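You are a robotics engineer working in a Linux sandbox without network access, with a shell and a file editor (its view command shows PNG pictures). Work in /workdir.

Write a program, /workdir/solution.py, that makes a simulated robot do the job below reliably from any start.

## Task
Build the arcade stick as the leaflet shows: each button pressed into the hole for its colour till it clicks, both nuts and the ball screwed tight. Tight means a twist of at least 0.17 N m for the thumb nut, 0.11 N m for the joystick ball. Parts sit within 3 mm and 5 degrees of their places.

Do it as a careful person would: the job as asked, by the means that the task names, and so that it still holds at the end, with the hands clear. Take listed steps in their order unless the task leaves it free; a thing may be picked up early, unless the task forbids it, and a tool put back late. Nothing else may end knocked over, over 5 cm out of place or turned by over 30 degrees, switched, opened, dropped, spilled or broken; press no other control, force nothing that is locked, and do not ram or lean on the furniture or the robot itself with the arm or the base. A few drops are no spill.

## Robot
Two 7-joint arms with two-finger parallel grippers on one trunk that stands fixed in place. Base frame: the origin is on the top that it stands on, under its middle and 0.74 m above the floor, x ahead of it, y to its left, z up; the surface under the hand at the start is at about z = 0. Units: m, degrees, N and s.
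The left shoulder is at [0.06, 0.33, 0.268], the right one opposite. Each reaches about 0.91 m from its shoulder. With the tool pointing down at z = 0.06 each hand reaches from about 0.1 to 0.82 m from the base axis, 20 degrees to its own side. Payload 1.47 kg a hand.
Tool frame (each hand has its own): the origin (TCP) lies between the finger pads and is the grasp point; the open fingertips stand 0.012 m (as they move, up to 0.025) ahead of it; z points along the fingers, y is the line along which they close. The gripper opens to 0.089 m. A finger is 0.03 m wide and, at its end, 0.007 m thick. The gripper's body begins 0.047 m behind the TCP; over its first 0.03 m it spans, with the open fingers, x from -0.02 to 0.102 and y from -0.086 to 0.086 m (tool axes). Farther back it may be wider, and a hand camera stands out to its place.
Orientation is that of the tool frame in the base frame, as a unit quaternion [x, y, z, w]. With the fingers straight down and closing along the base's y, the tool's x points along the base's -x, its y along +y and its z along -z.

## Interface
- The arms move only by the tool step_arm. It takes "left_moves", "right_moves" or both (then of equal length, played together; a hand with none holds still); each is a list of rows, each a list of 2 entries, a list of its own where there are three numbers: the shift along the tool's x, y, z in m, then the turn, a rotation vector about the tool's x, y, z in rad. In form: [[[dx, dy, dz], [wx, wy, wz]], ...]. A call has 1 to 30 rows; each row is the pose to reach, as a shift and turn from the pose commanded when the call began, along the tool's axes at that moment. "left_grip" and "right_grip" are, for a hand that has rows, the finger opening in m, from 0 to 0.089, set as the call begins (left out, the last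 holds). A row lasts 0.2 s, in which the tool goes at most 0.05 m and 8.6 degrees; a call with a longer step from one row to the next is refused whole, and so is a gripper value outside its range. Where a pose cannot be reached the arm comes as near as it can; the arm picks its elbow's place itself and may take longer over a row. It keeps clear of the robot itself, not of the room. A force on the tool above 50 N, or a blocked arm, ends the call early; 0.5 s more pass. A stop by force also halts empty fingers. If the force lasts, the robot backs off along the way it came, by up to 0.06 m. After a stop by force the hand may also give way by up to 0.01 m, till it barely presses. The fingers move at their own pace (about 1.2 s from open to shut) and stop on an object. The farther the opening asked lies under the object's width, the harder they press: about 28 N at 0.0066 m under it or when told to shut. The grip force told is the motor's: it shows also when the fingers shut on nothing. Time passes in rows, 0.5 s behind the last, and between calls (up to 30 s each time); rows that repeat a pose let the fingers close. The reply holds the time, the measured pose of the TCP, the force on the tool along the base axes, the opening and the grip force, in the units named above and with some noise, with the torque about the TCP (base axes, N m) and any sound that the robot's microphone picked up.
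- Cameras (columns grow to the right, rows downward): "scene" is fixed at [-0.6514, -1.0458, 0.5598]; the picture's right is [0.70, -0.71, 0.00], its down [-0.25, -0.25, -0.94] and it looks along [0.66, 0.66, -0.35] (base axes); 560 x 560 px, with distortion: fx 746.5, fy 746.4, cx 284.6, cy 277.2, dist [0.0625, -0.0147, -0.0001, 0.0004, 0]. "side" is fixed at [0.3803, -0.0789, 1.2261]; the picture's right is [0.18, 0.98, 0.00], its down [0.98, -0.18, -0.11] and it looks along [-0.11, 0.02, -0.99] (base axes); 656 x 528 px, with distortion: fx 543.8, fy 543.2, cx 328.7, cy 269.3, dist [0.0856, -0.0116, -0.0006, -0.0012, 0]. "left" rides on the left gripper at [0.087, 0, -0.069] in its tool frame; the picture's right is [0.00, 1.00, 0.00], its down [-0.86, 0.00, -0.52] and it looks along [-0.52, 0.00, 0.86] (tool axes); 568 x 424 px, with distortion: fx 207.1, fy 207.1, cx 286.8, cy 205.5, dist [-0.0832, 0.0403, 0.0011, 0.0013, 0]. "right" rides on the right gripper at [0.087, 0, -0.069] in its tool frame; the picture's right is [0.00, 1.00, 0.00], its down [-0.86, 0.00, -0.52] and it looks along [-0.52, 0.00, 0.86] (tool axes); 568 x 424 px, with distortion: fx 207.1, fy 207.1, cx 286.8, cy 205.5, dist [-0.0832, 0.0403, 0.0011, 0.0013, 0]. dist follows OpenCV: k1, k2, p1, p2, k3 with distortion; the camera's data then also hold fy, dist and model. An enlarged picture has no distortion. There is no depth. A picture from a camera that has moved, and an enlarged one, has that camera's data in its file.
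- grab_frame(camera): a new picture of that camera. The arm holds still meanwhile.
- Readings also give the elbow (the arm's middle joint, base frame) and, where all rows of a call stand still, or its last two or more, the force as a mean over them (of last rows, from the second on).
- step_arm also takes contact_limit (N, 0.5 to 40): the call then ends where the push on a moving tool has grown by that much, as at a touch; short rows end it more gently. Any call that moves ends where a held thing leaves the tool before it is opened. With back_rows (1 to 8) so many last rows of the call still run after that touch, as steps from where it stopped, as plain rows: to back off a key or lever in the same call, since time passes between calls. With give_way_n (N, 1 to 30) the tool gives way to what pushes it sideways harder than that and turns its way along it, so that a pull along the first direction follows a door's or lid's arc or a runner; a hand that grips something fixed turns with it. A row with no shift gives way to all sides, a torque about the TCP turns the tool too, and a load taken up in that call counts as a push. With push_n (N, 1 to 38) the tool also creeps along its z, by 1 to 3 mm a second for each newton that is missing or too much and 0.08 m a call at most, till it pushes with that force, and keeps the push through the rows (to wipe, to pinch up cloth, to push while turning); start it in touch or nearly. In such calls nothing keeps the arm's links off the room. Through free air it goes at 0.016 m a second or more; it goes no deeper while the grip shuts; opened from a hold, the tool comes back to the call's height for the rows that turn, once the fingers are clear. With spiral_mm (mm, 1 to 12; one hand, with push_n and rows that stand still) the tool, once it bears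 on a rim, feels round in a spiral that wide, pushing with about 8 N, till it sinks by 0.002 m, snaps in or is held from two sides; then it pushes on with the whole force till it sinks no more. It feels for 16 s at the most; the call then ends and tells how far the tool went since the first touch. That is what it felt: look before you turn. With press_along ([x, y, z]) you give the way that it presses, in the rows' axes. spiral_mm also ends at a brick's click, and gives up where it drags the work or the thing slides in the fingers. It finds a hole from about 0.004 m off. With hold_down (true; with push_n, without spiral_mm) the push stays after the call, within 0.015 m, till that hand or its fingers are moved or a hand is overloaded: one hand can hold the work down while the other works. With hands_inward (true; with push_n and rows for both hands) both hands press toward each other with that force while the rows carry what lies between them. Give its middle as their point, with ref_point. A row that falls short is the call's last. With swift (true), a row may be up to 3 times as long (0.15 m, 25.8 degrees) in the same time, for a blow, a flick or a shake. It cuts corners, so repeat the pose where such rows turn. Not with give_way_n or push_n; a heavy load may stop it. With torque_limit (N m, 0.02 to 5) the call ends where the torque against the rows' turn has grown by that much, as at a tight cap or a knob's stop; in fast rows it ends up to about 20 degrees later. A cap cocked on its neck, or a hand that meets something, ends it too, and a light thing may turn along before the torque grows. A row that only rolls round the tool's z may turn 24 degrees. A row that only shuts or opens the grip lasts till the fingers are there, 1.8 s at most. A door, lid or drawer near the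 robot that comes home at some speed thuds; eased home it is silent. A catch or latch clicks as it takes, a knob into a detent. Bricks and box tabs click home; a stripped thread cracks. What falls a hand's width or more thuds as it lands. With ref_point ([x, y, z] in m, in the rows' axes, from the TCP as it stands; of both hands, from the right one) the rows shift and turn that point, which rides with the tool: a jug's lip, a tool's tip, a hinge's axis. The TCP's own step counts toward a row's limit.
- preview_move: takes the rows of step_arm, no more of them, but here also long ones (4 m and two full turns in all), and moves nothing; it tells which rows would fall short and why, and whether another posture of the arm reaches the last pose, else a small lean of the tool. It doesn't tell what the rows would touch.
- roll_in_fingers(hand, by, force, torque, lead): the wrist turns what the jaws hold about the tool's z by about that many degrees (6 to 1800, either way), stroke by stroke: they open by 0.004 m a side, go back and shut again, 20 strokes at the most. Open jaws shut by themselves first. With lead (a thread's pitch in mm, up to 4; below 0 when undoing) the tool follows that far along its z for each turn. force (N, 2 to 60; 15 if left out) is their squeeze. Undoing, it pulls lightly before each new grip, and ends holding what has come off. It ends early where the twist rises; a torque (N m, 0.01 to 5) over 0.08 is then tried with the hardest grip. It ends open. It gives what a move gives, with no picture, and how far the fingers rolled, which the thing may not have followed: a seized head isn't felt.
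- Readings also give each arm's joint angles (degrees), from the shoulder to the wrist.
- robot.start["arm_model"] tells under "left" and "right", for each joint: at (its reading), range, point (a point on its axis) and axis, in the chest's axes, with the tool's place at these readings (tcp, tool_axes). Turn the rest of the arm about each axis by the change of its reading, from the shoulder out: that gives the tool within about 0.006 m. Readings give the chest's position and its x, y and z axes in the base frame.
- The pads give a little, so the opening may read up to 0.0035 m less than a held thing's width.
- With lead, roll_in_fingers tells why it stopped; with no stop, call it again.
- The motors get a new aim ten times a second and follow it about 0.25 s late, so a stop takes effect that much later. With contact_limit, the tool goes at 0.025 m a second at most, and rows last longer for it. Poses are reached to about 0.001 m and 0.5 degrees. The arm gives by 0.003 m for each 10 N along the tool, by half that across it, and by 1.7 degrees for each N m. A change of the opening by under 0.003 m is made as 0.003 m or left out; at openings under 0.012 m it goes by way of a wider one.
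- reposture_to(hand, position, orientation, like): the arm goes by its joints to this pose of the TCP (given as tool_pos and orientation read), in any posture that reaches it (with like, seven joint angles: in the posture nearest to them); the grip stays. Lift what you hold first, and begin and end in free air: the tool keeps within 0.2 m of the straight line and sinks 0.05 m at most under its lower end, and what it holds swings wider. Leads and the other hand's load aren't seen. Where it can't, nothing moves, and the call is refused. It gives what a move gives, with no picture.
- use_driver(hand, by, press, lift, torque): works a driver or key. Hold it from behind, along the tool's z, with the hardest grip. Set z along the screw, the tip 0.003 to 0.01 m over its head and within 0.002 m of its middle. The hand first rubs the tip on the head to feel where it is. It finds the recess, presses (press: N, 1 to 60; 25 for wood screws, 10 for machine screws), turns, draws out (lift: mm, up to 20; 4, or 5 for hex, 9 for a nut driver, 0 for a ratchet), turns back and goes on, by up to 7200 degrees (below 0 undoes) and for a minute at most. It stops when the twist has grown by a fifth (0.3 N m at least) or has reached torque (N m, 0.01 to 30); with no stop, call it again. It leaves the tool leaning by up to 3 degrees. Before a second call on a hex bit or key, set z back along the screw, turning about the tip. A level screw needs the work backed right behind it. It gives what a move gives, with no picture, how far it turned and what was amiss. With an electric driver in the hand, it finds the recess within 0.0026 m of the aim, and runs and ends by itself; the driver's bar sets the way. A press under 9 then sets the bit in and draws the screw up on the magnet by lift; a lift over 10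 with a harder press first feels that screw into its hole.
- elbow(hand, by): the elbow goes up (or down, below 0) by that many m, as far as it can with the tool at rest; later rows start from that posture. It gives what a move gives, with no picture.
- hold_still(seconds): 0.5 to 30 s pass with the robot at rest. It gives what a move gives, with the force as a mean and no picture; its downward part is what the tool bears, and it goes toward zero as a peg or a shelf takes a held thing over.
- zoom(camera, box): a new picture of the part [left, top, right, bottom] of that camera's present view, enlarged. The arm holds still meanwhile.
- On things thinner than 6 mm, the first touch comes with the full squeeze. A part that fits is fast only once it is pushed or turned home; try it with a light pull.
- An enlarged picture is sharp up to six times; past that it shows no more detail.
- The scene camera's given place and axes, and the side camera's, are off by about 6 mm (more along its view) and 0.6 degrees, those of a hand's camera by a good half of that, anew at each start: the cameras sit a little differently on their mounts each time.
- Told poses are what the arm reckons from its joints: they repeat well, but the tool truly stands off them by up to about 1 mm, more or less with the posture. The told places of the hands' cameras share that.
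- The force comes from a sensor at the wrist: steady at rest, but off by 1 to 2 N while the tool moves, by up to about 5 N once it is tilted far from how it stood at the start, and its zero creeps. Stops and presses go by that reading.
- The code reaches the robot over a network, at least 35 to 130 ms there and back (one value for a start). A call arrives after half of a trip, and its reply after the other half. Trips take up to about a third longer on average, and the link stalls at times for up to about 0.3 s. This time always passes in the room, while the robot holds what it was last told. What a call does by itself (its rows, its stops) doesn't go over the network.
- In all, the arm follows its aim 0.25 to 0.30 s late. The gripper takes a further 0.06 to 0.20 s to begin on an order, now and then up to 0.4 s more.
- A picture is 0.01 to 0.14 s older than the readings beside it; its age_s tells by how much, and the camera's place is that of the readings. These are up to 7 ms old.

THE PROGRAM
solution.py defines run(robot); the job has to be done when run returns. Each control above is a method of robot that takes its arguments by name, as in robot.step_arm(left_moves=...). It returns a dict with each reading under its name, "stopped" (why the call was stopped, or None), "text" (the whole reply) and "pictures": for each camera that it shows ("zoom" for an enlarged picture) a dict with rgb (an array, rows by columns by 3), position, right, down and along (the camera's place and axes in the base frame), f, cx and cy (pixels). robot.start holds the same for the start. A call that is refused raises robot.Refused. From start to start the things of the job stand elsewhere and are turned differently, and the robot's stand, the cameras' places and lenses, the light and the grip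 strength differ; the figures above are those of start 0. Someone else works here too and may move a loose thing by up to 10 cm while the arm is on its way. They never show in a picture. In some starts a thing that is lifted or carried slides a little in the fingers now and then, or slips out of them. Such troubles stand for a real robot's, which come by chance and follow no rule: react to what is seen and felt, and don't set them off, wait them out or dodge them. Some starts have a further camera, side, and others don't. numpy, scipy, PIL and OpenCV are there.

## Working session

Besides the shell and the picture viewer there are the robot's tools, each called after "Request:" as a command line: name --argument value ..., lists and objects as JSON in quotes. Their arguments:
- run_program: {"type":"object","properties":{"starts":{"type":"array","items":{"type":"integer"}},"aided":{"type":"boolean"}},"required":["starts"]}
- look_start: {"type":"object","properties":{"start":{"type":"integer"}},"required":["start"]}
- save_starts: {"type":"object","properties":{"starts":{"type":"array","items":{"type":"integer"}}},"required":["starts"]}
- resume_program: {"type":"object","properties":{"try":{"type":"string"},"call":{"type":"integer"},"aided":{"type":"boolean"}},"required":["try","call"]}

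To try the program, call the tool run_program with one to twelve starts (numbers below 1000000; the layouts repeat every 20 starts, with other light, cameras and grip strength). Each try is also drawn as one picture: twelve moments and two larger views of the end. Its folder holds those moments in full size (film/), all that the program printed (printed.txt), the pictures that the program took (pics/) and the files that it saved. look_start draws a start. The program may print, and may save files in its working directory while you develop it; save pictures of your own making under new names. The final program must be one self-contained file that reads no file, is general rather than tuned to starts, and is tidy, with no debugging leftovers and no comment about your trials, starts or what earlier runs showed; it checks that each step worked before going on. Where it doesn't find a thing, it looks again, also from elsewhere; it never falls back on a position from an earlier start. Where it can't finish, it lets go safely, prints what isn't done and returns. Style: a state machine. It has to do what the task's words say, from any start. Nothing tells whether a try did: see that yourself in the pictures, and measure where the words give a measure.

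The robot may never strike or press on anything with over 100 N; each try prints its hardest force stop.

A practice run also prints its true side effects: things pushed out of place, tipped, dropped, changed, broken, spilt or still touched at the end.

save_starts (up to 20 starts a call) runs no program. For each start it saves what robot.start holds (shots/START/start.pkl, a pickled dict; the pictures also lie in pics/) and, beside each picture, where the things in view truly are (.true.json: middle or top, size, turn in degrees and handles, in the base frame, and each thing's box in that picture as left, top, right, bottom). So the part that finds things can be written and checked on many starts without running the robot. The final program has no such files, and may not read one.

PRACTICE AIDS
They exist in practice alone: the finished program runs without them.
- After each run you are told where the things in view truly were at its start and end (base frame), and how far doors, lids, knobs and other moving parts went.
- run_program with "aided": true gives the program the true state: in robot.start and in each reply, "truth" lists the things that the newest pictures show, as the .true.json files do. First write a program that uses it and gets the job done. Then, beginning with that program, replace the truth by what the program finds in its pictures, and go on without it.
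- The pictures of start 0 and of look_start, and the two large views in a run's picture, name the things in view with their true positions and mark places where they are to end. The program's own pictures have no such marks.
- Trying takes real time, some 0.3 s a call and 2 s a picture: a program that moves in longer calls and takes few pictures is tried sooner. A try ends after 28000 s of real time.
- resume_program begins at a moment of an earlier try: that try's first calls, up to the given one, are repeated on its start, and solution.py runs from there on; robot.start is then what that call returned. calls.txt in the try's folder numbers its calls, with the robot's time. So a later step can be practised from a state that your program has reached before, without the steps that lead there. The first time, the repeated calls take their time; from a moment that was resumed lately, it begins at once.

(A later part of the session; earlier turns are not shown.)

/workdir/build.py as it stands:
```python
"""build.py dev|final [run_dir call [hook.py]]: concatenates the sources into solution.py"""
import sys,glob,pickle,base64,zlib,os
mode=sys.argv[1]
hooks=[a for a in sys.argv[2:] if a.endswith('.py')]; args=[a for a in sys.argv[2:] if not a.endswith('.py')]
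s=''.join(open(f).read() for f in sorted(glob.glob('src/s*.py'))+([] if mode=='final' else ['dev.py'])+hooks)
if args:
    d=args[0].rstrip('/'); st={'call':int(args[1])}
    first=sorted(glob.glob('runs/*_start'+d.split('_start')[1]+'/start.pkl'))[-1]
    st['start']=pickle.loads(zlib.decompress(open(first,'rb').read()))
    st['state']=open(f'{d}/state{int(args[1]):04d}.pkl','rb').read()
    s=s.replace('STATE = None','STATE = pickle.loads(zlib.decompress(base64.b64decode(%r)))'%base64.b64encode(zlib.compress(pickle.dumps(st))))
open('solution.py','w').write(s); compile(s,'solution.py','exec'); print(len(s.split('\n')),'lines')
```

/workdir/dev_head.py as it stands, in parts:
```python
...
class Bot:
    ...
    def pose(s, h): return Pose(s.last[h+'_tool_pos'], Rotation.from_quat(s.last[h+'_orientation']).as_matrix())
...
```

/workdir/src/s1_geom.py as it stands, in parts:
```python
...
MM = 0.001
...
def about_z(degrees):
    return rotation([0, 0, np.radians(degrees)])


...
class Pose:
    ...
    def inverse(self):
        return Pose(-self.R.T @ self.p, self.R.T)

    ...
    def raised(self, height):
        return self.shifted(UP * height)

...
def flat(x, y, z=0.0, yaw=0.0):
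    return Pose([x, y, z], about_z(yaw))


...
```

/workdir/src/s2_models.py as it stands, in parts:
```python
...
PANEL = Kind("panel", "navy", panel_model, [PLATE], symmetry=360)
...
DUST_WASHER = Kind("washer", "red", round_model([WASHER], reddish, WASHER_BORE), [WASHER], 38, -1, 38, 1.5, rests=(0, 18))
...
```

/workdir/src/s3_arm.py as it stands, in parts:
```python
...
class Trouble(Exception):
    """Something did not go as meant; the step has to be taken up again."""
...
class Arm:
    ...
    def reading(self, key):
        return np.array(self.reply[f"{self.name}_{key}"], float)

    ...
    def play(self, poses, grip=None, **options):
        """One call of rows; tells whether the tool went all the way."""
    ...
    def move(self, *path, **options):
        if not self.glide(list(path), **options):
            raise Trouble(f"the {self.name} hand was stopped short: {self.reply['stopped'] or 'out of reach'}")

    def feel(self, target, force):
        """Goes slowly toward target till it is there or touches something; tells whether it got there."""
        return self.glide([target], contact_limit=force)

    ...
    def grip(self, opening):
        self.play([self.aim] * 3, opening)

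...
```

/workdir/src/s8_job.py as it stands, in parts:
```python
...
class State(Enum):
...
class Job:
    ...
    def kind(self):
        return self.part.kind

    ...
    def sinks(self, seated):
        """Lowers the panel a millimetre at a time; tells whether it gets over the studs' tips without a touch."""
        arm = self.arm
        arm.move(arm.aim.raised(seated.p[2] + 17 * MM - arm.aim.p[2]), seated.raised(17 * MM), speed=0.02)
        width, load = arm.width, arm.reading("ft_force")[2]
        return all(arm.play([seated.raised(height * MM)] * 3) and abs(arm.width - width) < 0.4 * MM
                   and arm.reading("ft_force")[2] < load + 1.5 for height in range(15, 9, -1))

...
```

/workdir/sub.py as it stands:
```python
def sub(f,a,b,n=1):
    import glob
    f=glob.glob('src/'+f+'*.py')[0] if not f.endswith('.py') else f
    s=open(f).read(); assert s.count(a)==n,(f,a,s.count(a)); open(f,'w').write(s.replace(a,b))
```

```bash
cd /workdir && cat sub.py && cat > /tmp/e.py <<'EOF'
from sub import sub
sub('s8', '''# What is tried, in mm along the panel's x and y and in degrees, till it goes over both studs.
PANEL_SHIFTS = [(0, 0, 0), (0, 0.8, 0), (0, -0.8, 0), (0.8, 0, 0), (-0.8, 0, 0), (0, 0, 0.3), (0, 0, -0.3)]
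''', '''# Flat parts with little play: how high over the seat they meet an edge, and the shifts that are tried there (mm, degrees).
CLOSE_FITS = {PANEL: (14, [(0, 0, 0), (0, 0.8, 0), (0, -0.8, 0), (0.8, 0, 0), (-0.8, 0, 0), (0, 0, 0.3), (0, 0, -0.3)]),
              DUST_WASHER: (24, [(0, 0, 0)] + [(*radius * about_z(angle)[:2, 0], 0)
                                               for radius, step in ((0.75, 60), (1.4, 30)) for angle in range(0, 360, step)])}
''')
sub('s8', "return State.LOWER if self.kind is PANEL else State.INSERT", "return State.LOWER if self.kind in CLOSE_FITS else State.INSERT")
sub('s8', '''        """A stud that misses its hole tips the panel in the fingers; each such touch weakens the grip."""
        arm, firm = self.arm, self.arm.width
        for x, y, yaw in PANEL_SHIFTS:
            if self.sinks(self.target @ flat(x * MM, y * MM, 0, yaw) @ self.grip):
                arm.feel(arm.aim.raised(-14 * MM), 4)
                break
            if not self.holds or arm.width < firm - 2 * MM:
                break
        return State.CHECK
''', '''        """A push on an edge would tip a flat part in the fingers, so the way in is sought by light touches."""
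        arm, firm = self.arm, self.arm.width
        edge, shifts = CLOSE_FITS[self.kind]
        for x, y, yaw in shifts:
            if self.sinks(self.target @ flat(x * MM, y * MM, 0, yaw) @ self.grip, edge):
                arm.feel(arm.aim.raised(-edge * MM), 4)
                return State.CHECK
            if not self.holds or arm.width < firm - 2 * MM:
                break
        return State.CHECK if self.kind is PANEL else State.INSERT
''')
sub('s8', '''    def sinks(self, seated):
        """Lowers the panel a millimetre at a time; tells whether it gets over the studs' tips without a touch."""
        arm = self.arm
        arm.move(arm.aim.raised(seated.p[2] + 17 * MM - arm.aim.p[2]), seated.raised(17 * MM), speed=0.02)
        width, load = arm.width, arm.reading("ft_force")[2]
        return all(arm.play([seated.raised(height * MM)] * 3) and abs(arm.width - width) < 0.4 * MM
                   and arm.reading("ft_force")[2] < load + 1.5 for height in range(15, 9, -1))
''', '''    def sinks(self, seated, edge):
        """Lowers the tool toward seated a millimetre at a time; tells whether it passes that height without a touch."""
        arm, start = self.arm, seated.raised((edge + 3) * MM)
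        arm.move(arm.aim.raised(start.p[2] - arm.aim.p[2]), start, speed=0.02)
        width, load = arm.width, arm.reading("ft_force")[2]
        return all(arm.play([seated.raised(height * MM)] * 3) and abs(arm.width - width) < 0.4 * MM
                   and arm.reading("ft_force")[2] < load + 1.5 for height in range(edge + 1, edge - 5, -1))
''')
sub('s8', '''        if fit.support < 0.4:
            raise Trouble(f"the {kind.name} doesn't sit in the fingers as it should")
        self.grip = fit.pose.inverse() @ self.arm.tool
''', '''        if fit.support >= 0.4:
            self.grip = fit.pose.inverse() @ self.arm.tool
        elif self.move.seats:
            raise Trouble(f"the {kind.name} doesn't sit in the fingers as it should")
''')
EOF
python3 /tmp/e.py && python3 build.py dev && for r in runs/039_* runs/045_*; do echo $r; grep -n "spiral\|washer" $r/log.txt | cut -c1-150 | tail -8; done; cat lg.sh
```

```text
def sub(f,a,b,n=1):
    import glob
    f=glob.glob('src/'+f+'*.py')[0] if not f.endswith('.py') else f
    s=open(f).read(); assert s.count(a)==n,(f,a,s.count(a)); open(f,'w').write(s.replace(a,b))
2541 lines
runs/039_start103
1375:>>  fit measure_grip washer [263.1 293.6  56.1] yaw 165.1 tilt 0.6 moved [ 0.2  0.3 -1. ] sup 0.90 n 60
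1383:>>  fit measure_grip washer [239.9 284.5  91.8] yaw -74.3 tilt 0.4 moved [-0.4  0.1 -0.8] sup 0.83 n 57
1384:>>  fit measure_grip washer [240.1 283.9  91.2] yaw -74.3 tilt 1.3 moved [ 0.2  0.1 -1.5] sup 0.81 n 56
1390:>>  fit measure_grip washer [240.4 284.4  79.4] yaw -74.3 tilt 0.2 moved [ 0.1 -0.1  0.3] sup 0.90 n 60
1391:>>  fit measure_grip washer [240.5 284.   78.9] yaw -74.3 tilt 1.0 moved [ 0.6 -0.1 -0.2] sup 0.90 n 60
1396:#973 1460s step l push_n=8 spiral_mm=2.5 p 238.4,283.4,95.5 q 26,-58,-15,181,-16,57,131 F 2,4,8 w 13.6/28 the left tool went since the first touc
1398:!! TROUBLE insert the washer has left the fingers
1410:>>  add washer [237.6 282.5  50.9] yaw 0.0 tilt 0.0
runs/039_start105
1163:>>  fit measure_grip washer [ 403.4 -475.3   25.7] yaw 150.0 tilt 0.1 moved [-0.5  0.4  0.8] sup 0.93 n 62
1164:>>  fit measure_grip washer [ 402.9 -475.1   25.1] yaw 150.0 tilt 0.8 moved [-0.   0.4  0.2] sup 0.93 n 62
1173:>>  fit measure_grip washer [235.7 -19.2  91.8] yaw -121.0 tilt 0.3 moved [ 0.1 -0.4 -0.3] sup 0.90 n 60
1174:>>  fit measure_grip washer [235.4 -19.6  91.3] yaw -121.0 tilt 0.5 moved [ 0.7 -0.4 -0.8] sup 0.93 n 62
1180:>>  fit measure_grip washer [236.8 -19.5  78.5] yaw -121.0 tilt 0.3 moved [-0.2  0.1 -0.1] sup 0.83 n 52
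1181:>>  fit measure_grip washer [236.5 -20.   77.9] yaw -121.0 tilt 0.6 moved [ 0.3  0.1 -0.8] sup 0.89 n 56
1186:#834 1658s step r push_n=8 spiral_mm=2.5 p 236.3,-21.4,74.7 q 35,-6,26,151,5,34,-3 F -1,-2,-0 w 36.0/28 the right tool went since the first touch
1192:>>  fit check washer [236.9 -20.4  50.3] yaw -120.9 tilt 0.0 moved [ 0.6  0.7 -0.2] sup 0.90 n 27
runs/039_start108
1275:>>  fit measure_grip washer [309.4 -79.9   6.9] yaw 105.2 tilt 0.0 moved [ 0.3  0.7 -0.8] sup 0.85 n 61
1276:>>  fit measure_grip washer [309.3 -79.5   6.3] yaw 105.2 tilt 0.7 moved [ 0.8  0.7 -1.3] sup 0.92 n 66
1285:>>  fit measure_grip washer [287.1 237.4  92. ] yaw 164.6 tilt 0.1 moved [ 0.7  0.2 -0.6] sup 0.89 n 62
1286:>>  fit measure_grip washer [286.7 237.5  91.5] yaw 164.6 tilt 0.7 moved [ 1.1  0.2 -1.1] sup 0.90 n 63
1292:>>  fit measure_grip washer [287.1 237.5  78.8] yaw 164.6 tilt 0.1 moved [ 0.1 -0.1  0.2] sup 0.86 n 59
1293:>>  fit measure_grip washer [286.7 237.6  78.3] yaw 164.6 tilt 0.7 moved [ 0.5 -0.1 -0.2] sup 0.87 n 60
1298:!! TROUBLE insert the washer has left the fingers
1310:>>  add washer [286.6 237.4  50.5] yaw 0.0 tilt 0.0
runs/039_start110
1090:>>  fit locate washer [ 382.3 -166.5   17.5] yaw 45.0 tilt 0.0 moved [ 0.1  0.  -0. ] sup 0.97 n 143
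1096:>>  fit measure_grip washer [ 382.1 -166.1   24.2] yaw 44.9 tilt 0.1 moved [-0.4  0.5 -0.4] sup 0.92 n 68
1097:>>  fit measure_grip washer [ 382.3 -165.9   23.9] yaw 44.9 tilt 0.6 moved [-0.1  0.5 -0.7] sup 0.95 n 70
1112:>>  fit measure_grip washer [229.1 291.1  93. ] yaw -60.1 tilt 0.3 moved [-0.4  0.3 -0.2] sup 0.78 n 58
1113:>>  fit measure_grip washer [229.3 290.9  92.6] yaw -60.1 tilt 0.3 moved [-0.1  0.3 -0.5] sup 0.82 n 61
1119:>>  fit measure_grip washer [229.3 290.8  79.7] yaw -60.0 tilt 0.3 moved [-0.1 -0.   0.1] sup 0.90 n 64
1120:>>  fit measure_grip washer [229.4 290.7  79.4] yaw -60.0 tilt 0.1 moved [ 0.1  0.  -0.1] sup 0.92 n 65
1129:>>  fit check washer [229.3 291.8  50.6] yaw -60.0 tilt 0.0 moved [-0.5  0.  -0.2] sup 0.97 n 36
runs/039_start91
63:>>  add washer [ 407.7 -544.1   17.6] yaw 0.0 tilt 0.0
297:#212 247s step r push_n=8 spiral_mm=2.5 p 308.8,-78.8,83.6 q 19,-8,28,152,6,34,-80 F 0,-0,1 w 23.1/28 the right tool went since the first touch: [
runs/039_start97
1162:>>  fit measure_grip washer [ 432.9 -233.    25.9] yaw -164.9 tilt 0.2 moved [ 0.5  0.4 -0.4] sup 0.94 n 58
1171:>>  fit measure_grip washer [286.4 229.9  92.6] yaw -104.7 tilt 0.1 moved [ 0.1 -0.1  0.1] sup 0.87 n 54
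1172:>>  fit measure_grip washer [286.2 229.   91.7] yaw -104.7 tilt 1.3 moved [ 1.  -0.1 -0.8] sup 0.82 n 51
1178:>>  fit measure_grip washer [285.6 231.7  77.9] yaw -104.7 tilt 0.1 moved [ 0.2 -0.1  0.1] sup 0.88 n 52
1179:>>  fit measure_grip washer [285.4 231.2  77.3] yaw -104.7 tilt 0.9 moved [ 0.7 -0.1 -0.5] sup 0.90 n 53
1184:#830 1313s step r push_n=8 spiral_mm=2.5 p 282.7,234.3,75.2 q 51,38,22,92,-17,53,2 F 0,-6,9 w 35.3/28 the right tool went since the first touch: 
1190:>>  fit check washer [283.8 233.   50.5] yaw -104.8 tilt 0.0 moved [-0.6 -2.3  0.2] sup 0.96 n 53
1230:#862 1370s step r push_n=8 spiral_mm=2.5 p 286.5,231.6,113.3 q 64,33,5,91,-3,56,-81 F -2,5,6 w 34.4/28 the right tool went since the first touch:
runs/045_start111
1600:>>  fit measure_grip washer [ 407.  -542.2   25.5] yaw 150.0 tilt 0.2 moved [-0.2  0.3  0.2] sup 0.91 n 61
1601:>>  fit measure_grip washer [ 406.7 -542.    25.2] yaw 150.0 tilt 0.6 moved [ 0.1  0.3 -0.1] sup 0.91 n 61
1610:>>  fit measure_grip washer [ 245.2 -121.5   92.5] yaw -135.0 tilt 0.1 moved [-0.2 -0.4 -0.3] sup 0.91 n 61
1611:>>  fit measure_grip washer [ 244.8 -121.8   92. ] yaw -135.0 tilt 0.8 moved [ 0.3 -0.4 -0.9] sup 0.90 n 60
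1617:>>  fit measure_grip washer [ 245.1 -121.7   78. ] yaw -135.1 tilt 0.1 moved [-0.1  0.1 -0.1] sup 0.88 n 56
1618:>>  fit measure_grip washer [ 244.9 -122.    77.6] yaw -135.1 tilt 0.7 moved [ 0.2  0.1 -0.5] sup 0.86 n 55
1623:#1233 1981s step r push_n=8 spiral_mm=2.5 p 243.4,-123.7,74.8 q 29,-23,23,166,16,36,-8 F 1,1,1 w 36.4/28 the right tool went since the first touc
1629:>>  fit check washer [ 243.8 -123.2   50.7] yaw -135.0 tilt 0.0 moved [1.9 0.2 0.4] sup 0.94 n 45
#!/bin/bash
# lg.sh run from to : log between call numbers, without picture lines
awk -v a=$2 -v b=$3 '/^#[0-9]+/{n=substr($1,2)+0} n>=a && n<=b' runs/$1/log.txt | grep -v -E "^#[0-9]+ prev [lr]$" | awk '/^#[0-9]+ (grab|zoom) [lr]$/{printf "%s%s ", $1, substr($2,1,1); next} {print}' | cut -c1-${4:-200}
```

```bash
cd /workdir && for r in runs/039_start97 runs/045_start111 runs/039_start103 runs/039_start105 runs/039_start108 runs/039_start110; do echo $r; grep -n "fit check \(shaft\|sleeve\|washer\|ball\|joystick\)\|fit centre_on ball" $r/log.txt | cut -c1-150 | tail -8; done; ./lg.sh 039_start97 790 870 190 | grep -v "^#[0-9]* step" | head -70
```

```text
runs/039_start97
231:>>  fit check joystick [291.1 234.2   8.8] yaw 89.9 tilt 0.0 moved [-0.   0.2  0.5] sup 0.74 n 67
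1137:>>  fit check sleeve [285.8 230.2  45.3] yaw 165.3 tilt 0.0 moved [ 0.8 -0.   0. ] sup 0.93 n 28
1190:>>  fit check washer [283.8 233.   50.5] yaw -104.8 tilt 0.0 moved [-0.6 -2.3  0.2] sup 0.96 n 53
1243:>>  fit centre_on ball [286.  231.8  81.6] yaw -29.7 tilt 0.0 moved [0.  0.7 0.4] sup 0.77 n 37
1258:>>  fit centre_on ball [285.7 232.2  80.7] yaw -29.7 tilt 0.0 moved [1.  0.1 0.1] sup 0.69 n 33
1273:>>  fit centre_on ball [285.4 232.3  79.1] yaw -29.7 tilt 0.0 moved [-0.3  0.4 -0.5] sup 0.73 n 35
1286:>>  fit check ball [285.4 231.9  78.2] yaw -29.7 tilt 0.0 moved [-0.5 -0.6  0.2] sup 0.92 n 44
runs/045_start111
100:>>  fit check joystick [ 253.2 -115.4    9.1] yaw -89.5 tilt 0.0 moved [-0.   0.4  0.9] sup 0.88 n 79
1578:>>  fit check sleeve [ 245.9 -121.5   46.2] yaw 104.9 tilt 0.0 moved [ 0.1 -0.8  0.9] sup 0.89 n 32
1629:>>  fit check washer [ 243.8 -123.2   50.7] yaw -135.0 tilt 0.0 moved [1.9 0.2 0.4] sup 0.94 n 45
1680:>>  fit centre_on ball [ 243.6 -121.7   81.3] yaw -45.1 tilt 0.0 moved [ 2.3 -0.1 -0.8] sup 0.71 n 34
1695:>>  fit centre_on ball [ 242.4 -121.7   79.4] yaw -45.1 tilt 0.0 moved [-0.7 -0.8 -1. ] sup 0.69 n 33
1710:>>  fit centre_on ball [ 243.2 -121.7   78.6] yaw -45.1 tilt 0.0 moved [-0.3  0.5  0.4] sup 0.69 n 33
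1722:>>  fit check ball [ 243.3 -122.3   78.2] yaw -45.1 tilt 0.0 moved [-1.  -1.6 -0.2] sup 0.98 n 47
runs/039_start103
203:>>  fit check joystick [241.6 284.9   8.9] yaw -89.7 tilt 0.0 moved [0.2 0.5 0.3] sup 0.90 n 81
1188:>>  fit check sleeve [240.7 284.7  45.6] yaw -59.4 tilt 0.0 moved [-0.4  0.5  0.4] sup 0.85 n 29
1505:>>  fit centre_on ball [238.3 284.8  81.7] yaw -119.2 tilt 0.0 moved [ 1.8 -0.5 -0.4] sup 0.96 n 46
1520:>>  fit centre_on ball [237.9 285.3  80.3] yaw -119.2 tilt 0.0 moved [ 0.5 -0.6 -1.7] sup 0.96 n 46
1535:>>  fit centre_on ball [238.5 285.2  79.2] yaw -119.2 tilt 0.0 moved [0.5 0.5 0.1] sup 0.92 n 44
1547:>>  fit check ball [237.5 284.2  78.7] yaw -119.2 tilt 0.0 moved [ 1.4 -1.7  0.4] sup 0.85 n 41
runs/039_start105
195:>>  fit check joystick [241.4 -14.6   8.4] yaw -90.1 tilt 0.0 moved [-0.2  0.6 -0. ] sup 0.84 n 76
1142:>>  fit check sleeve [238.  -20.2  45.1] yaw -120.9 tilt 0.0 moved [-0.1  1.8  0.3] sup 0.97 n 30
1192:>>  fit check washer [236.9 -20.4  50.3] yaw -120.9 tilt 0.0 moved [ 0.6  0.7 -0.2] sup 0.90 n 27
1295:>>  fit centre_on ball [236.8 -17.8  81.7] yaw -166.0 tilt 0.0 moved [ 4.9  0.4 -0.6] sup 0.92 n 44
1310:>>  fit centre_on ball [237.  -18.2  80. ] yaw -166.0 tilt 0.0 moved [ 0.  -0.4 -1.7] sup 0.90 n 43
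1325:>>  fit centre_on ball [237.1 -18.3  78.4] yaw -166.0 tilt 0.0 moved [ 0.5 -0.2 -1. ] sup 0.96 n 46
1337:>>  fit check ball [236.7 -18.3  78.3] yaw -166.0 tilt 0.0 moved [ 0.3 -0.5 -0.1] sup 0.90 n 43
runs/039_start108
183:>>  fit check joystick [290.7 235.1   8.4] yaw 89.9 tilt 0.0 moved [ 0.4 -0.5  0.3] sup 0.77 n 69
1145:>>  fit check sleeve [286.8 235.3  45. ] yaw 165.0 tilt 0.0 moved [-0.3  0.3 -0.1] sup 0.94 n 32
1357:>>  fit centre_on ball [288.2 238.4  81.6] yaw -30.1 tilt 0.0 moved [ 0.   0.1 -1.2] sup 0.79 n 38
1372:>>  fit centre_on ball [288.3 238.9  80.1] yaw -30.1 tilt 0.0 moved [-0.4 -0.9 -0.2] sup 0.79 n 38
1388:>>  fit centre_on ball [288.2 238.7  78.9] yaw -30.1 tilt 0.0 moved [ 0.1  0.2 -0.9] sup 0.77 n 37
1400:>>  fit check ball [288.9 238.5  78.1] yaw -30.1 tilt 0.0 moved [-0.   0.3  0.8] sup 0.90 n 43
runs/039_start110
190:>>  fit check joystick [241.6 285.9   8.7] yaw -90.3 tilt 0.0 moved [-0.3 -0.1  0.4] sup 0.83 n 75
1075:>>  fit check sleeve [229.6 290.4  45.4] yaw -60.1 tilt 0.0 moved [ 0.3 -0.  -0.2] sup 0.91 n 31
1129:>>  fit check washer [229.3 291.8  50.6] yaw -60.0 tilt 0.0 moved [-0.5  0.  -0.2] sup 0.97 n 36
1224:>>  fit centre_on ball [229.1 291.1  81.7] yaw -179.9 tilt 0.0 moved [ 2.3  0.7 -0.3] sup 0.96 n 46
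1239:>>  fit centre_on ball [229.1 291.8  80.3] yaw -179.9 tilt 0.0 moved [-0.4 -0.1 -0.9] sup 0.98 n 47
1254:>>  fit centre_on ball [229.2 292.1  79.1] yaw -179.9 tilt 0.0 moved [0.6 0.5 0.6] sup 0.98 n 47
1266:>>  fit check ball [228.5 291.3  78.7] yaw -179.9 tilt 0.0 moved [ 0.8 -0.8 -0.4] sup 0.85 n 41
#790 1242s step l  p 287.1,231.3,132.0 q 30,-40,-7,167,-5,52,13 F 1,1,-1 w 14.0/28 
== ALIGN after #790 
#791 1243s step l  p 287.1,231.2,131.9 q 30,-40,-7,167,-5,52,13 F 1,1,-0 w 14.0/28 
#792g #793z >>  fit measure_grip sleeve [285.6 230.8  91.3] yaw 165.2 tilt 0.2 moved [ 1.3  0.5 -0.5] sup 0.85 n 51
>>  fit measure_grip sleeve [285.3 230.8  90.7] yaw 165.2 tilt 0.9 moved [ 1.6  0.6 -1. ] sup 0.90 n 54
>>  fit measure_case panel [295.1 145.1  50.8] yaw -89.7 tilt 0.0 moved [ 0.9 -0.4  0.8] sup 0.92 n 98
#794 1244s step l  p 288.2,230.5,131.0 q 30,-39,-7,167,-5,52,13 F 1,0,-1 w 14.0/28 
== INSERT after #794 
#795 1246s step l lim=5 p 288.2,230.0,117.3 q 29,-37,-7,169,-5,49,13 F 0,1,-0 w 14.0/27 stopped in row 1 (left hand): TOUCH
#796 1254s step l push_n=8 spiral_mm=2.5 p 286.6,231.1,85.2 q 29,-32,-7,172,-6,40,13 F 0,0,-0 w 14.0/28 the left tool went since the first touch: [-0.002, 0.0011, -0.0321] stopped in row 3 (
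#797 1255s step l  p 286.8,231.0,85.2 q 29,-32,-7,172,-6,39,13 F 0,1,-1 w 14.0/27 
== CHECK after #797 foot [ 0.9 -0.2 -0.7]
#798 1257s step l grip=0.021 p 286.8,231.0,85.2 q 29,-32,-7,172,-6,39,13 F 0,0,-1 w 20.9/0 
#799 1258s step l  p 286.8,231.0,130.7 q 29,-40,-6,168,-5,52,12 F 0,0,-1 w 20.9/0 
#800z >>  fit check sleeve [285.8 230.2  45.3] yaw 165.3 tilt 0.0 moved [ 0.8 -0.   0. ] sup 0.93 n 28
== CHOOSE after #800 
== APPROACH after #800 washer right cost 5.3 seats True swing 0.0 from [ 431.4 -234.1   17.8] yaw -165.0 tilt 0.0 to [286.6 230.   50.8] yaw -104.7 tilt 0.0
#802 1260s step l  p 300.2,224.8,199.7 q 29,-43,-5,157,-4,65,12 F 1,1,-1 w 20.9/0 
#803 1263s repo l  p 332.1,595.0,329.9 q -43,-19,-1,120,-0,80,0 F 1,1,-1 w 20.9/0 
#804 1264s step r grip=0.058 p 220.5,-674.4,329.9 q -66,-19,1,120,0,80,-0 F 0,1,0 w 58.0/0 
#805 1267s repo r  p 431.2,-233.4,199.9 q 15,-15,-0,137,0,58,-1 F -0,1,1 w 58.0/0 
#807 1268s step r  p 430.6,-234.3,131.2 q 15,-8,-0,143,0,45,-1 F 0,1,0 w 58.0/0 
== LOCATE after #807 
#808g #809z #810z #811z >>  fit locate washer [ 432.3 -232.6   18.3] yaw -165.0 tilt 0.0 moved [-1.3 -1.2  0.5] sup 1.00 n 74
#812 1273s step r lim=8 p 432.3,-232.6,75.9 q 15,-0,-0,146,0,34,-1 F -0,0,0 w 58.0/0 
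#813z >>  fit locate washer [ 432.5 -232.4   18.9] yaw -165.0 tilt 0.0 moved [-0.2 -0.1  0.5] sup 0.87 n 129
== PICK after #813 
#814 1276s step r lim=6 p 432.5,-232.4,42.0 q 15,5,-0,147,1,28,-1 F 0,1,1 w 58.0/0 
#815 1278s step r grip=0.0 p 432.2,-232.6,41.8 q 15,5,-0,147,-0,28,-0 F -0,1,1 w 35.6/27 
#816 1278s step r lim=12 p 433.2,-232.4,49.4 q 15,4,-0,146,-0,29,-0 F 0,0,1 w 35.6/28 
#817z >>  fit measure_grip washer [ 433.1 -232.9   26.1] yaw -164.9 tilt 0.2 moved [ 0.3  0.4 -0.2] sup 0.94 n 58
>>  fit measure_grip washer [ 432.9 -233.    25.9] yaw -164.9 tilt 0.2 moved [ 0.5  0.4 -0.4] sup 0.94 n 58
== CARRY after #817 
#819 1284s step r  p 289.8,-15.5,88.5 q 35,-1,19,144,1,37,-5 F 0,1,1 w 35.6/28 
#820 1288s step r  p 286.2,230.3,115.8 q 50,34,22,91,-15,58,2 F -0,1,1 w 35.6/28 
== ALIGN after #820 
#821 1289s step r  p 286.2,230.3,115.8 q 50,34,22,91,-15,58,2 F -0,1,1 w 35.6/28 
#822g #823z >>  fit measure_grip washer [286.4 229.9  92.6] yaw -104.7 tilt 0.1 moved [ 0.1 -0.1  0.1] sup 0.87 n 54
>>  fit measure_grip washer [286.2 229.   91.7] yaw -104.7 tilt 1.3 moved [ 1.  -0.1 -0.8] sup 0.82 n 51
>>  fit measure_case panel [294.2 146.9  50.1] yaw -89.8 tilt 0.0 moved [-1.8 -0.8  0.1] sup 0.71 n 86
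#824 1290s step r  p 286.1,232.9,113.3 q 50,35,22,90,-15,58,2 F -0,1,1 w 35.6/27 
#825 1291s step r  p 285.5,232.3,101.0 q 50,36,22,91,-15,56,2 F 0,1,1 w 35.6/28 
#826g #827z >>  fit measure_grip washer [285.6 231.7  77.9] yaw -104.7 tilt 0.1 moved [ 0.2 -0.1  0.1] sup 0.88 n 52
>>  fit measure_grip washer [285.4 231.2  77.3] yaw -104.7 tilt 0.9 moved [ 0.7 -0.1 -0.5] sup 0.90 n 53
>>  fit measure_case panel [294.2 146.8  50.3] yaw -89.8 tilt 0.0 moved [ 0.  -0.1  0.3] sup 0.73 n 54
#828 1293s step r  p 285.5,232.4,98.9 q 50,36,22,91,-15,56,2 F 0,1,1 w 35.6/28 
== INSERT after #828 
#829 1294s step r lim=5 p 285.4,232.5,98.4 q 50,36,22,91,-15,56,2 F 0,1,1 w 35.6/28 stopped in row 1 (right hand): TOUCH
#830 1313s step r push_n=8 spiral_mm=2.5 p 282.7,234.3,75.2 q 51,38,22,92,-17,53,2 F 0,-6,9 w 35.3/28 the right tool went since the first touch: [-0.0032, 0.0015, 0.0]
#831 1314s step r  p 282.9,234.5,75.3 q 51,38,22,92,-17,53,3 F 2,-3,3 w 35.3/28 
== CHECK after #831 foot [-1.3 -3.2  1.9]
#832 1316s step r grip=0.0426 p 283.0,234.5,75.3 q 51,38,22,92,-17,53,3 F 0,1,1 w 42.5/0 
#833 1317s step r  p 280.4,236.5,120.4 q 51,35,23,90,-15,59,2 F -0,1,0 w 42.5/0 
#834z >>  fit check washer [283.8 233.   50.5] yaw -104.8 tilt 0.0 moved [-0.6 -2.3  0.2] sup 0.96 n 53
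== CHOOSE after #834 
== APPROACH after #834 ball right cost 1.2 seats True swing 0.0 from [ 589.8 -167.    -3.3] yaw 135.0 tilt 0.0 to [285.8 231.8  78.3] yaw -29.8 tilt 0.0
#836 1320s step r  p 212.2,59.8,198.9 q 41,-9,26,130,4,58,-11 F -0,1,0 w 42.5/0 
#837 1322s step r grip=0.054 p 212.1,60.2,198.8 q 41,-9,26,130,5,57,-11 F 0,1,1 w 54.4/0 
#838 1324s repo r  p 461.3,-207.5,200.0 q 10,-8,6,130,1,58,61 F -0,1,0 w 54.4/0 
#840 1327s step r  p 590.2,-166.9,119.5 q 16,23,1,106,-1,52,62 F 0,1,0 w 54.4/0 
== LOCATE after #840 
#841g #842z >>  fit locate ball [ 586.9 -161.8   -0.6] yaw 135.0 tilt 0.0 moved [ 5.7 -1.6  2.7] sup 0.96 n 46
#843 1331s step r lim=8 p 586.7,-161.2,66.5 q 17,28,1,108,-1,44,63 F 0,1,0 w 54.4/0 
#844z >>  fit locate ball [ 587.  -161.9   -0.3] yaw 135.0 tilt 0.0 moved [-0.1  0.   0.3] sup 0.97 n 93
== PICK after #844 
#845 1333s step r lim=6 p 587.2,-162.2,32.1 q 17,31,1,108,-1,40,63 F -0,1,1 w 54.4/0 
#846 1335s step r grip=0.0 p 587.2,-162.2,32.3 q 17,31,1,108,-1,40,63 F -0,1,1 w 34.4/27 
#847 1336s step r lim=12 p 587.2,-162.2,38.5 q 17,31,1,108,-1,41,63 F -0,1,0 w 34.4/27 
#848z >>  fit measure_grip ball [ 586.6 -162.1    6.4] yaw 135.1 tilt 0.1 moved [0.5 0.3 0.3] sup 0.92 n 44
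== CARRY after #848 
```

```bash
cd /workdir && cat mont.py | head -20; python3 mont.py my/a.png 2 runs/039_start97/p0823.jpg runs/039_start97/p0827.jpg runs/039_start97/p0834.jpg runs/039_start97/p0800.jpg 2>&1 | tail -3
```

```text
import cv2, sys, numpy as np
def mont(files, out, cols, scale=1.0, labels=None):
    ims=[cv2.imread(f) if isinstance(f,str) else f for f in files]
    h=max(i.shape[0] for i in ims); w=max(i.shape[1] for i in ims)
    rows=(len(ims)+cols-1)//cols
    M=np.zeros((rows*h,cols*w,3),np.uint8)
    for k,i in enumerate(ims):
        i=i.copy()
        if labels: cv2.putText(i,str(labels[k]),(5,22),0,0.7,(0,255,255),2)
        M[k//cols*h:k//cols*h+i.shape[0],k%cols*w:k%cols*w+i.shape[1]]=i
    if scale!=1: M=cv2.resize(M,None,fx=scale,fy=scale,interpolation=cv2.INTER_AREA if scale<1 else cv2.INTER_CUBIC)
    cv2.imwrite(out,M)
if __name__=='__main__':
    out=sys.argv[1]; cols=int(sys.argv[2]); sc=float(sys.argv[3]); fs=sys.argv[4:]
    import os
    mont(fs,out,cols,sc,[os.path.basename(f)[:-4] for f in fs])
    out=sys.argv[1]; cols=int(sys.argv[2]); sc=float(sys.argv[3]); fs=sys.argv[4:]
                                               ~~~~~^^^^^^^^^^^^^
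ValueError: could not convert string to float: 'runs/039_start97/p0823.jpg'
```

```bash
cd /workdir && python3 mont.py my/a.png 2 1 runs/039_start97/p0823.jpg runs/039_start97/p0827.jpg runs/039_start97/p0834.jpg runs/039_start97/p0800.jpg 2>&1 | tail -3
```

```text
(no output)
```

View /workdir/my/a.png

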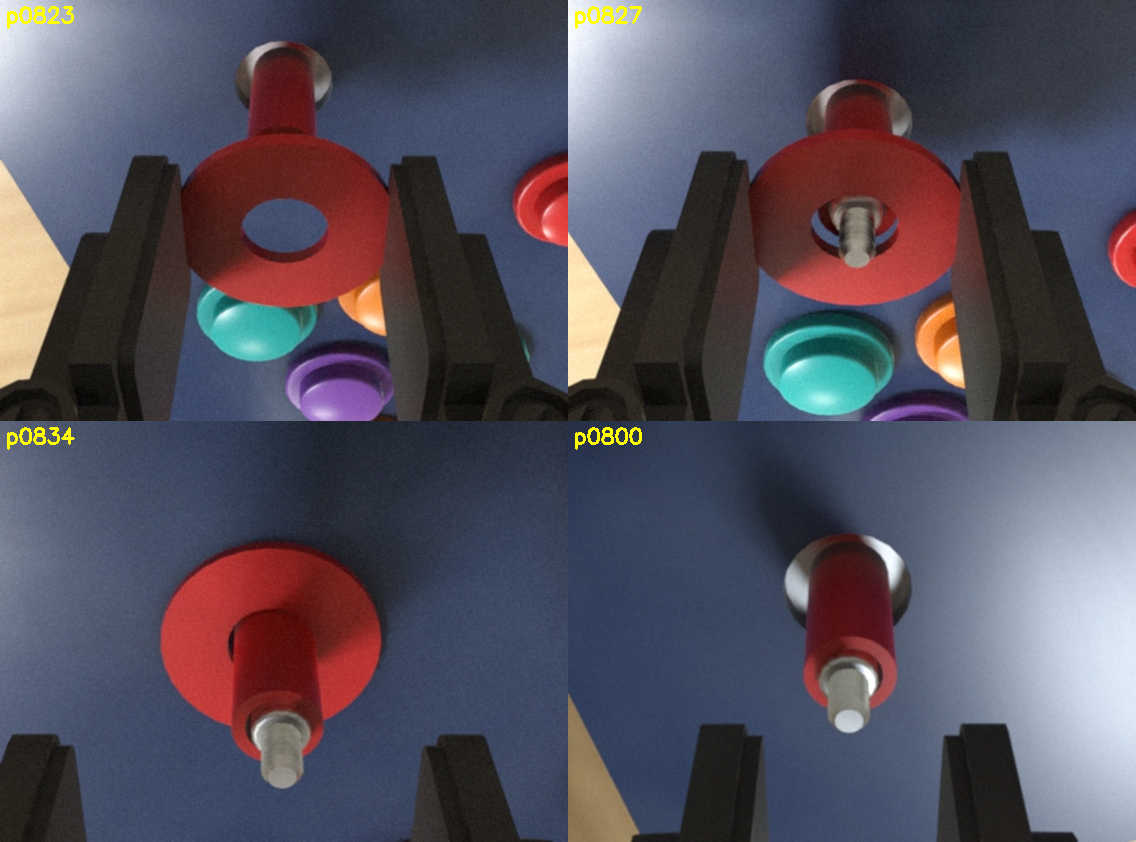

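```bash
cd /workdir && cat > /tmp/e.py <<'EOF'
from sub import sub
sub('s8', "for radius, step in ((0.75, 60), (1.4, 30)) for angle in range(0, 360, step)])}", "for radius, step in ((0.8, 60), (1.5, 30), (2.2, 20)) for angle in range(0, 360, step)])}")
EOF
python3 /tmp/e.py && python3 build.py dev
```

```text
2541 lines
```

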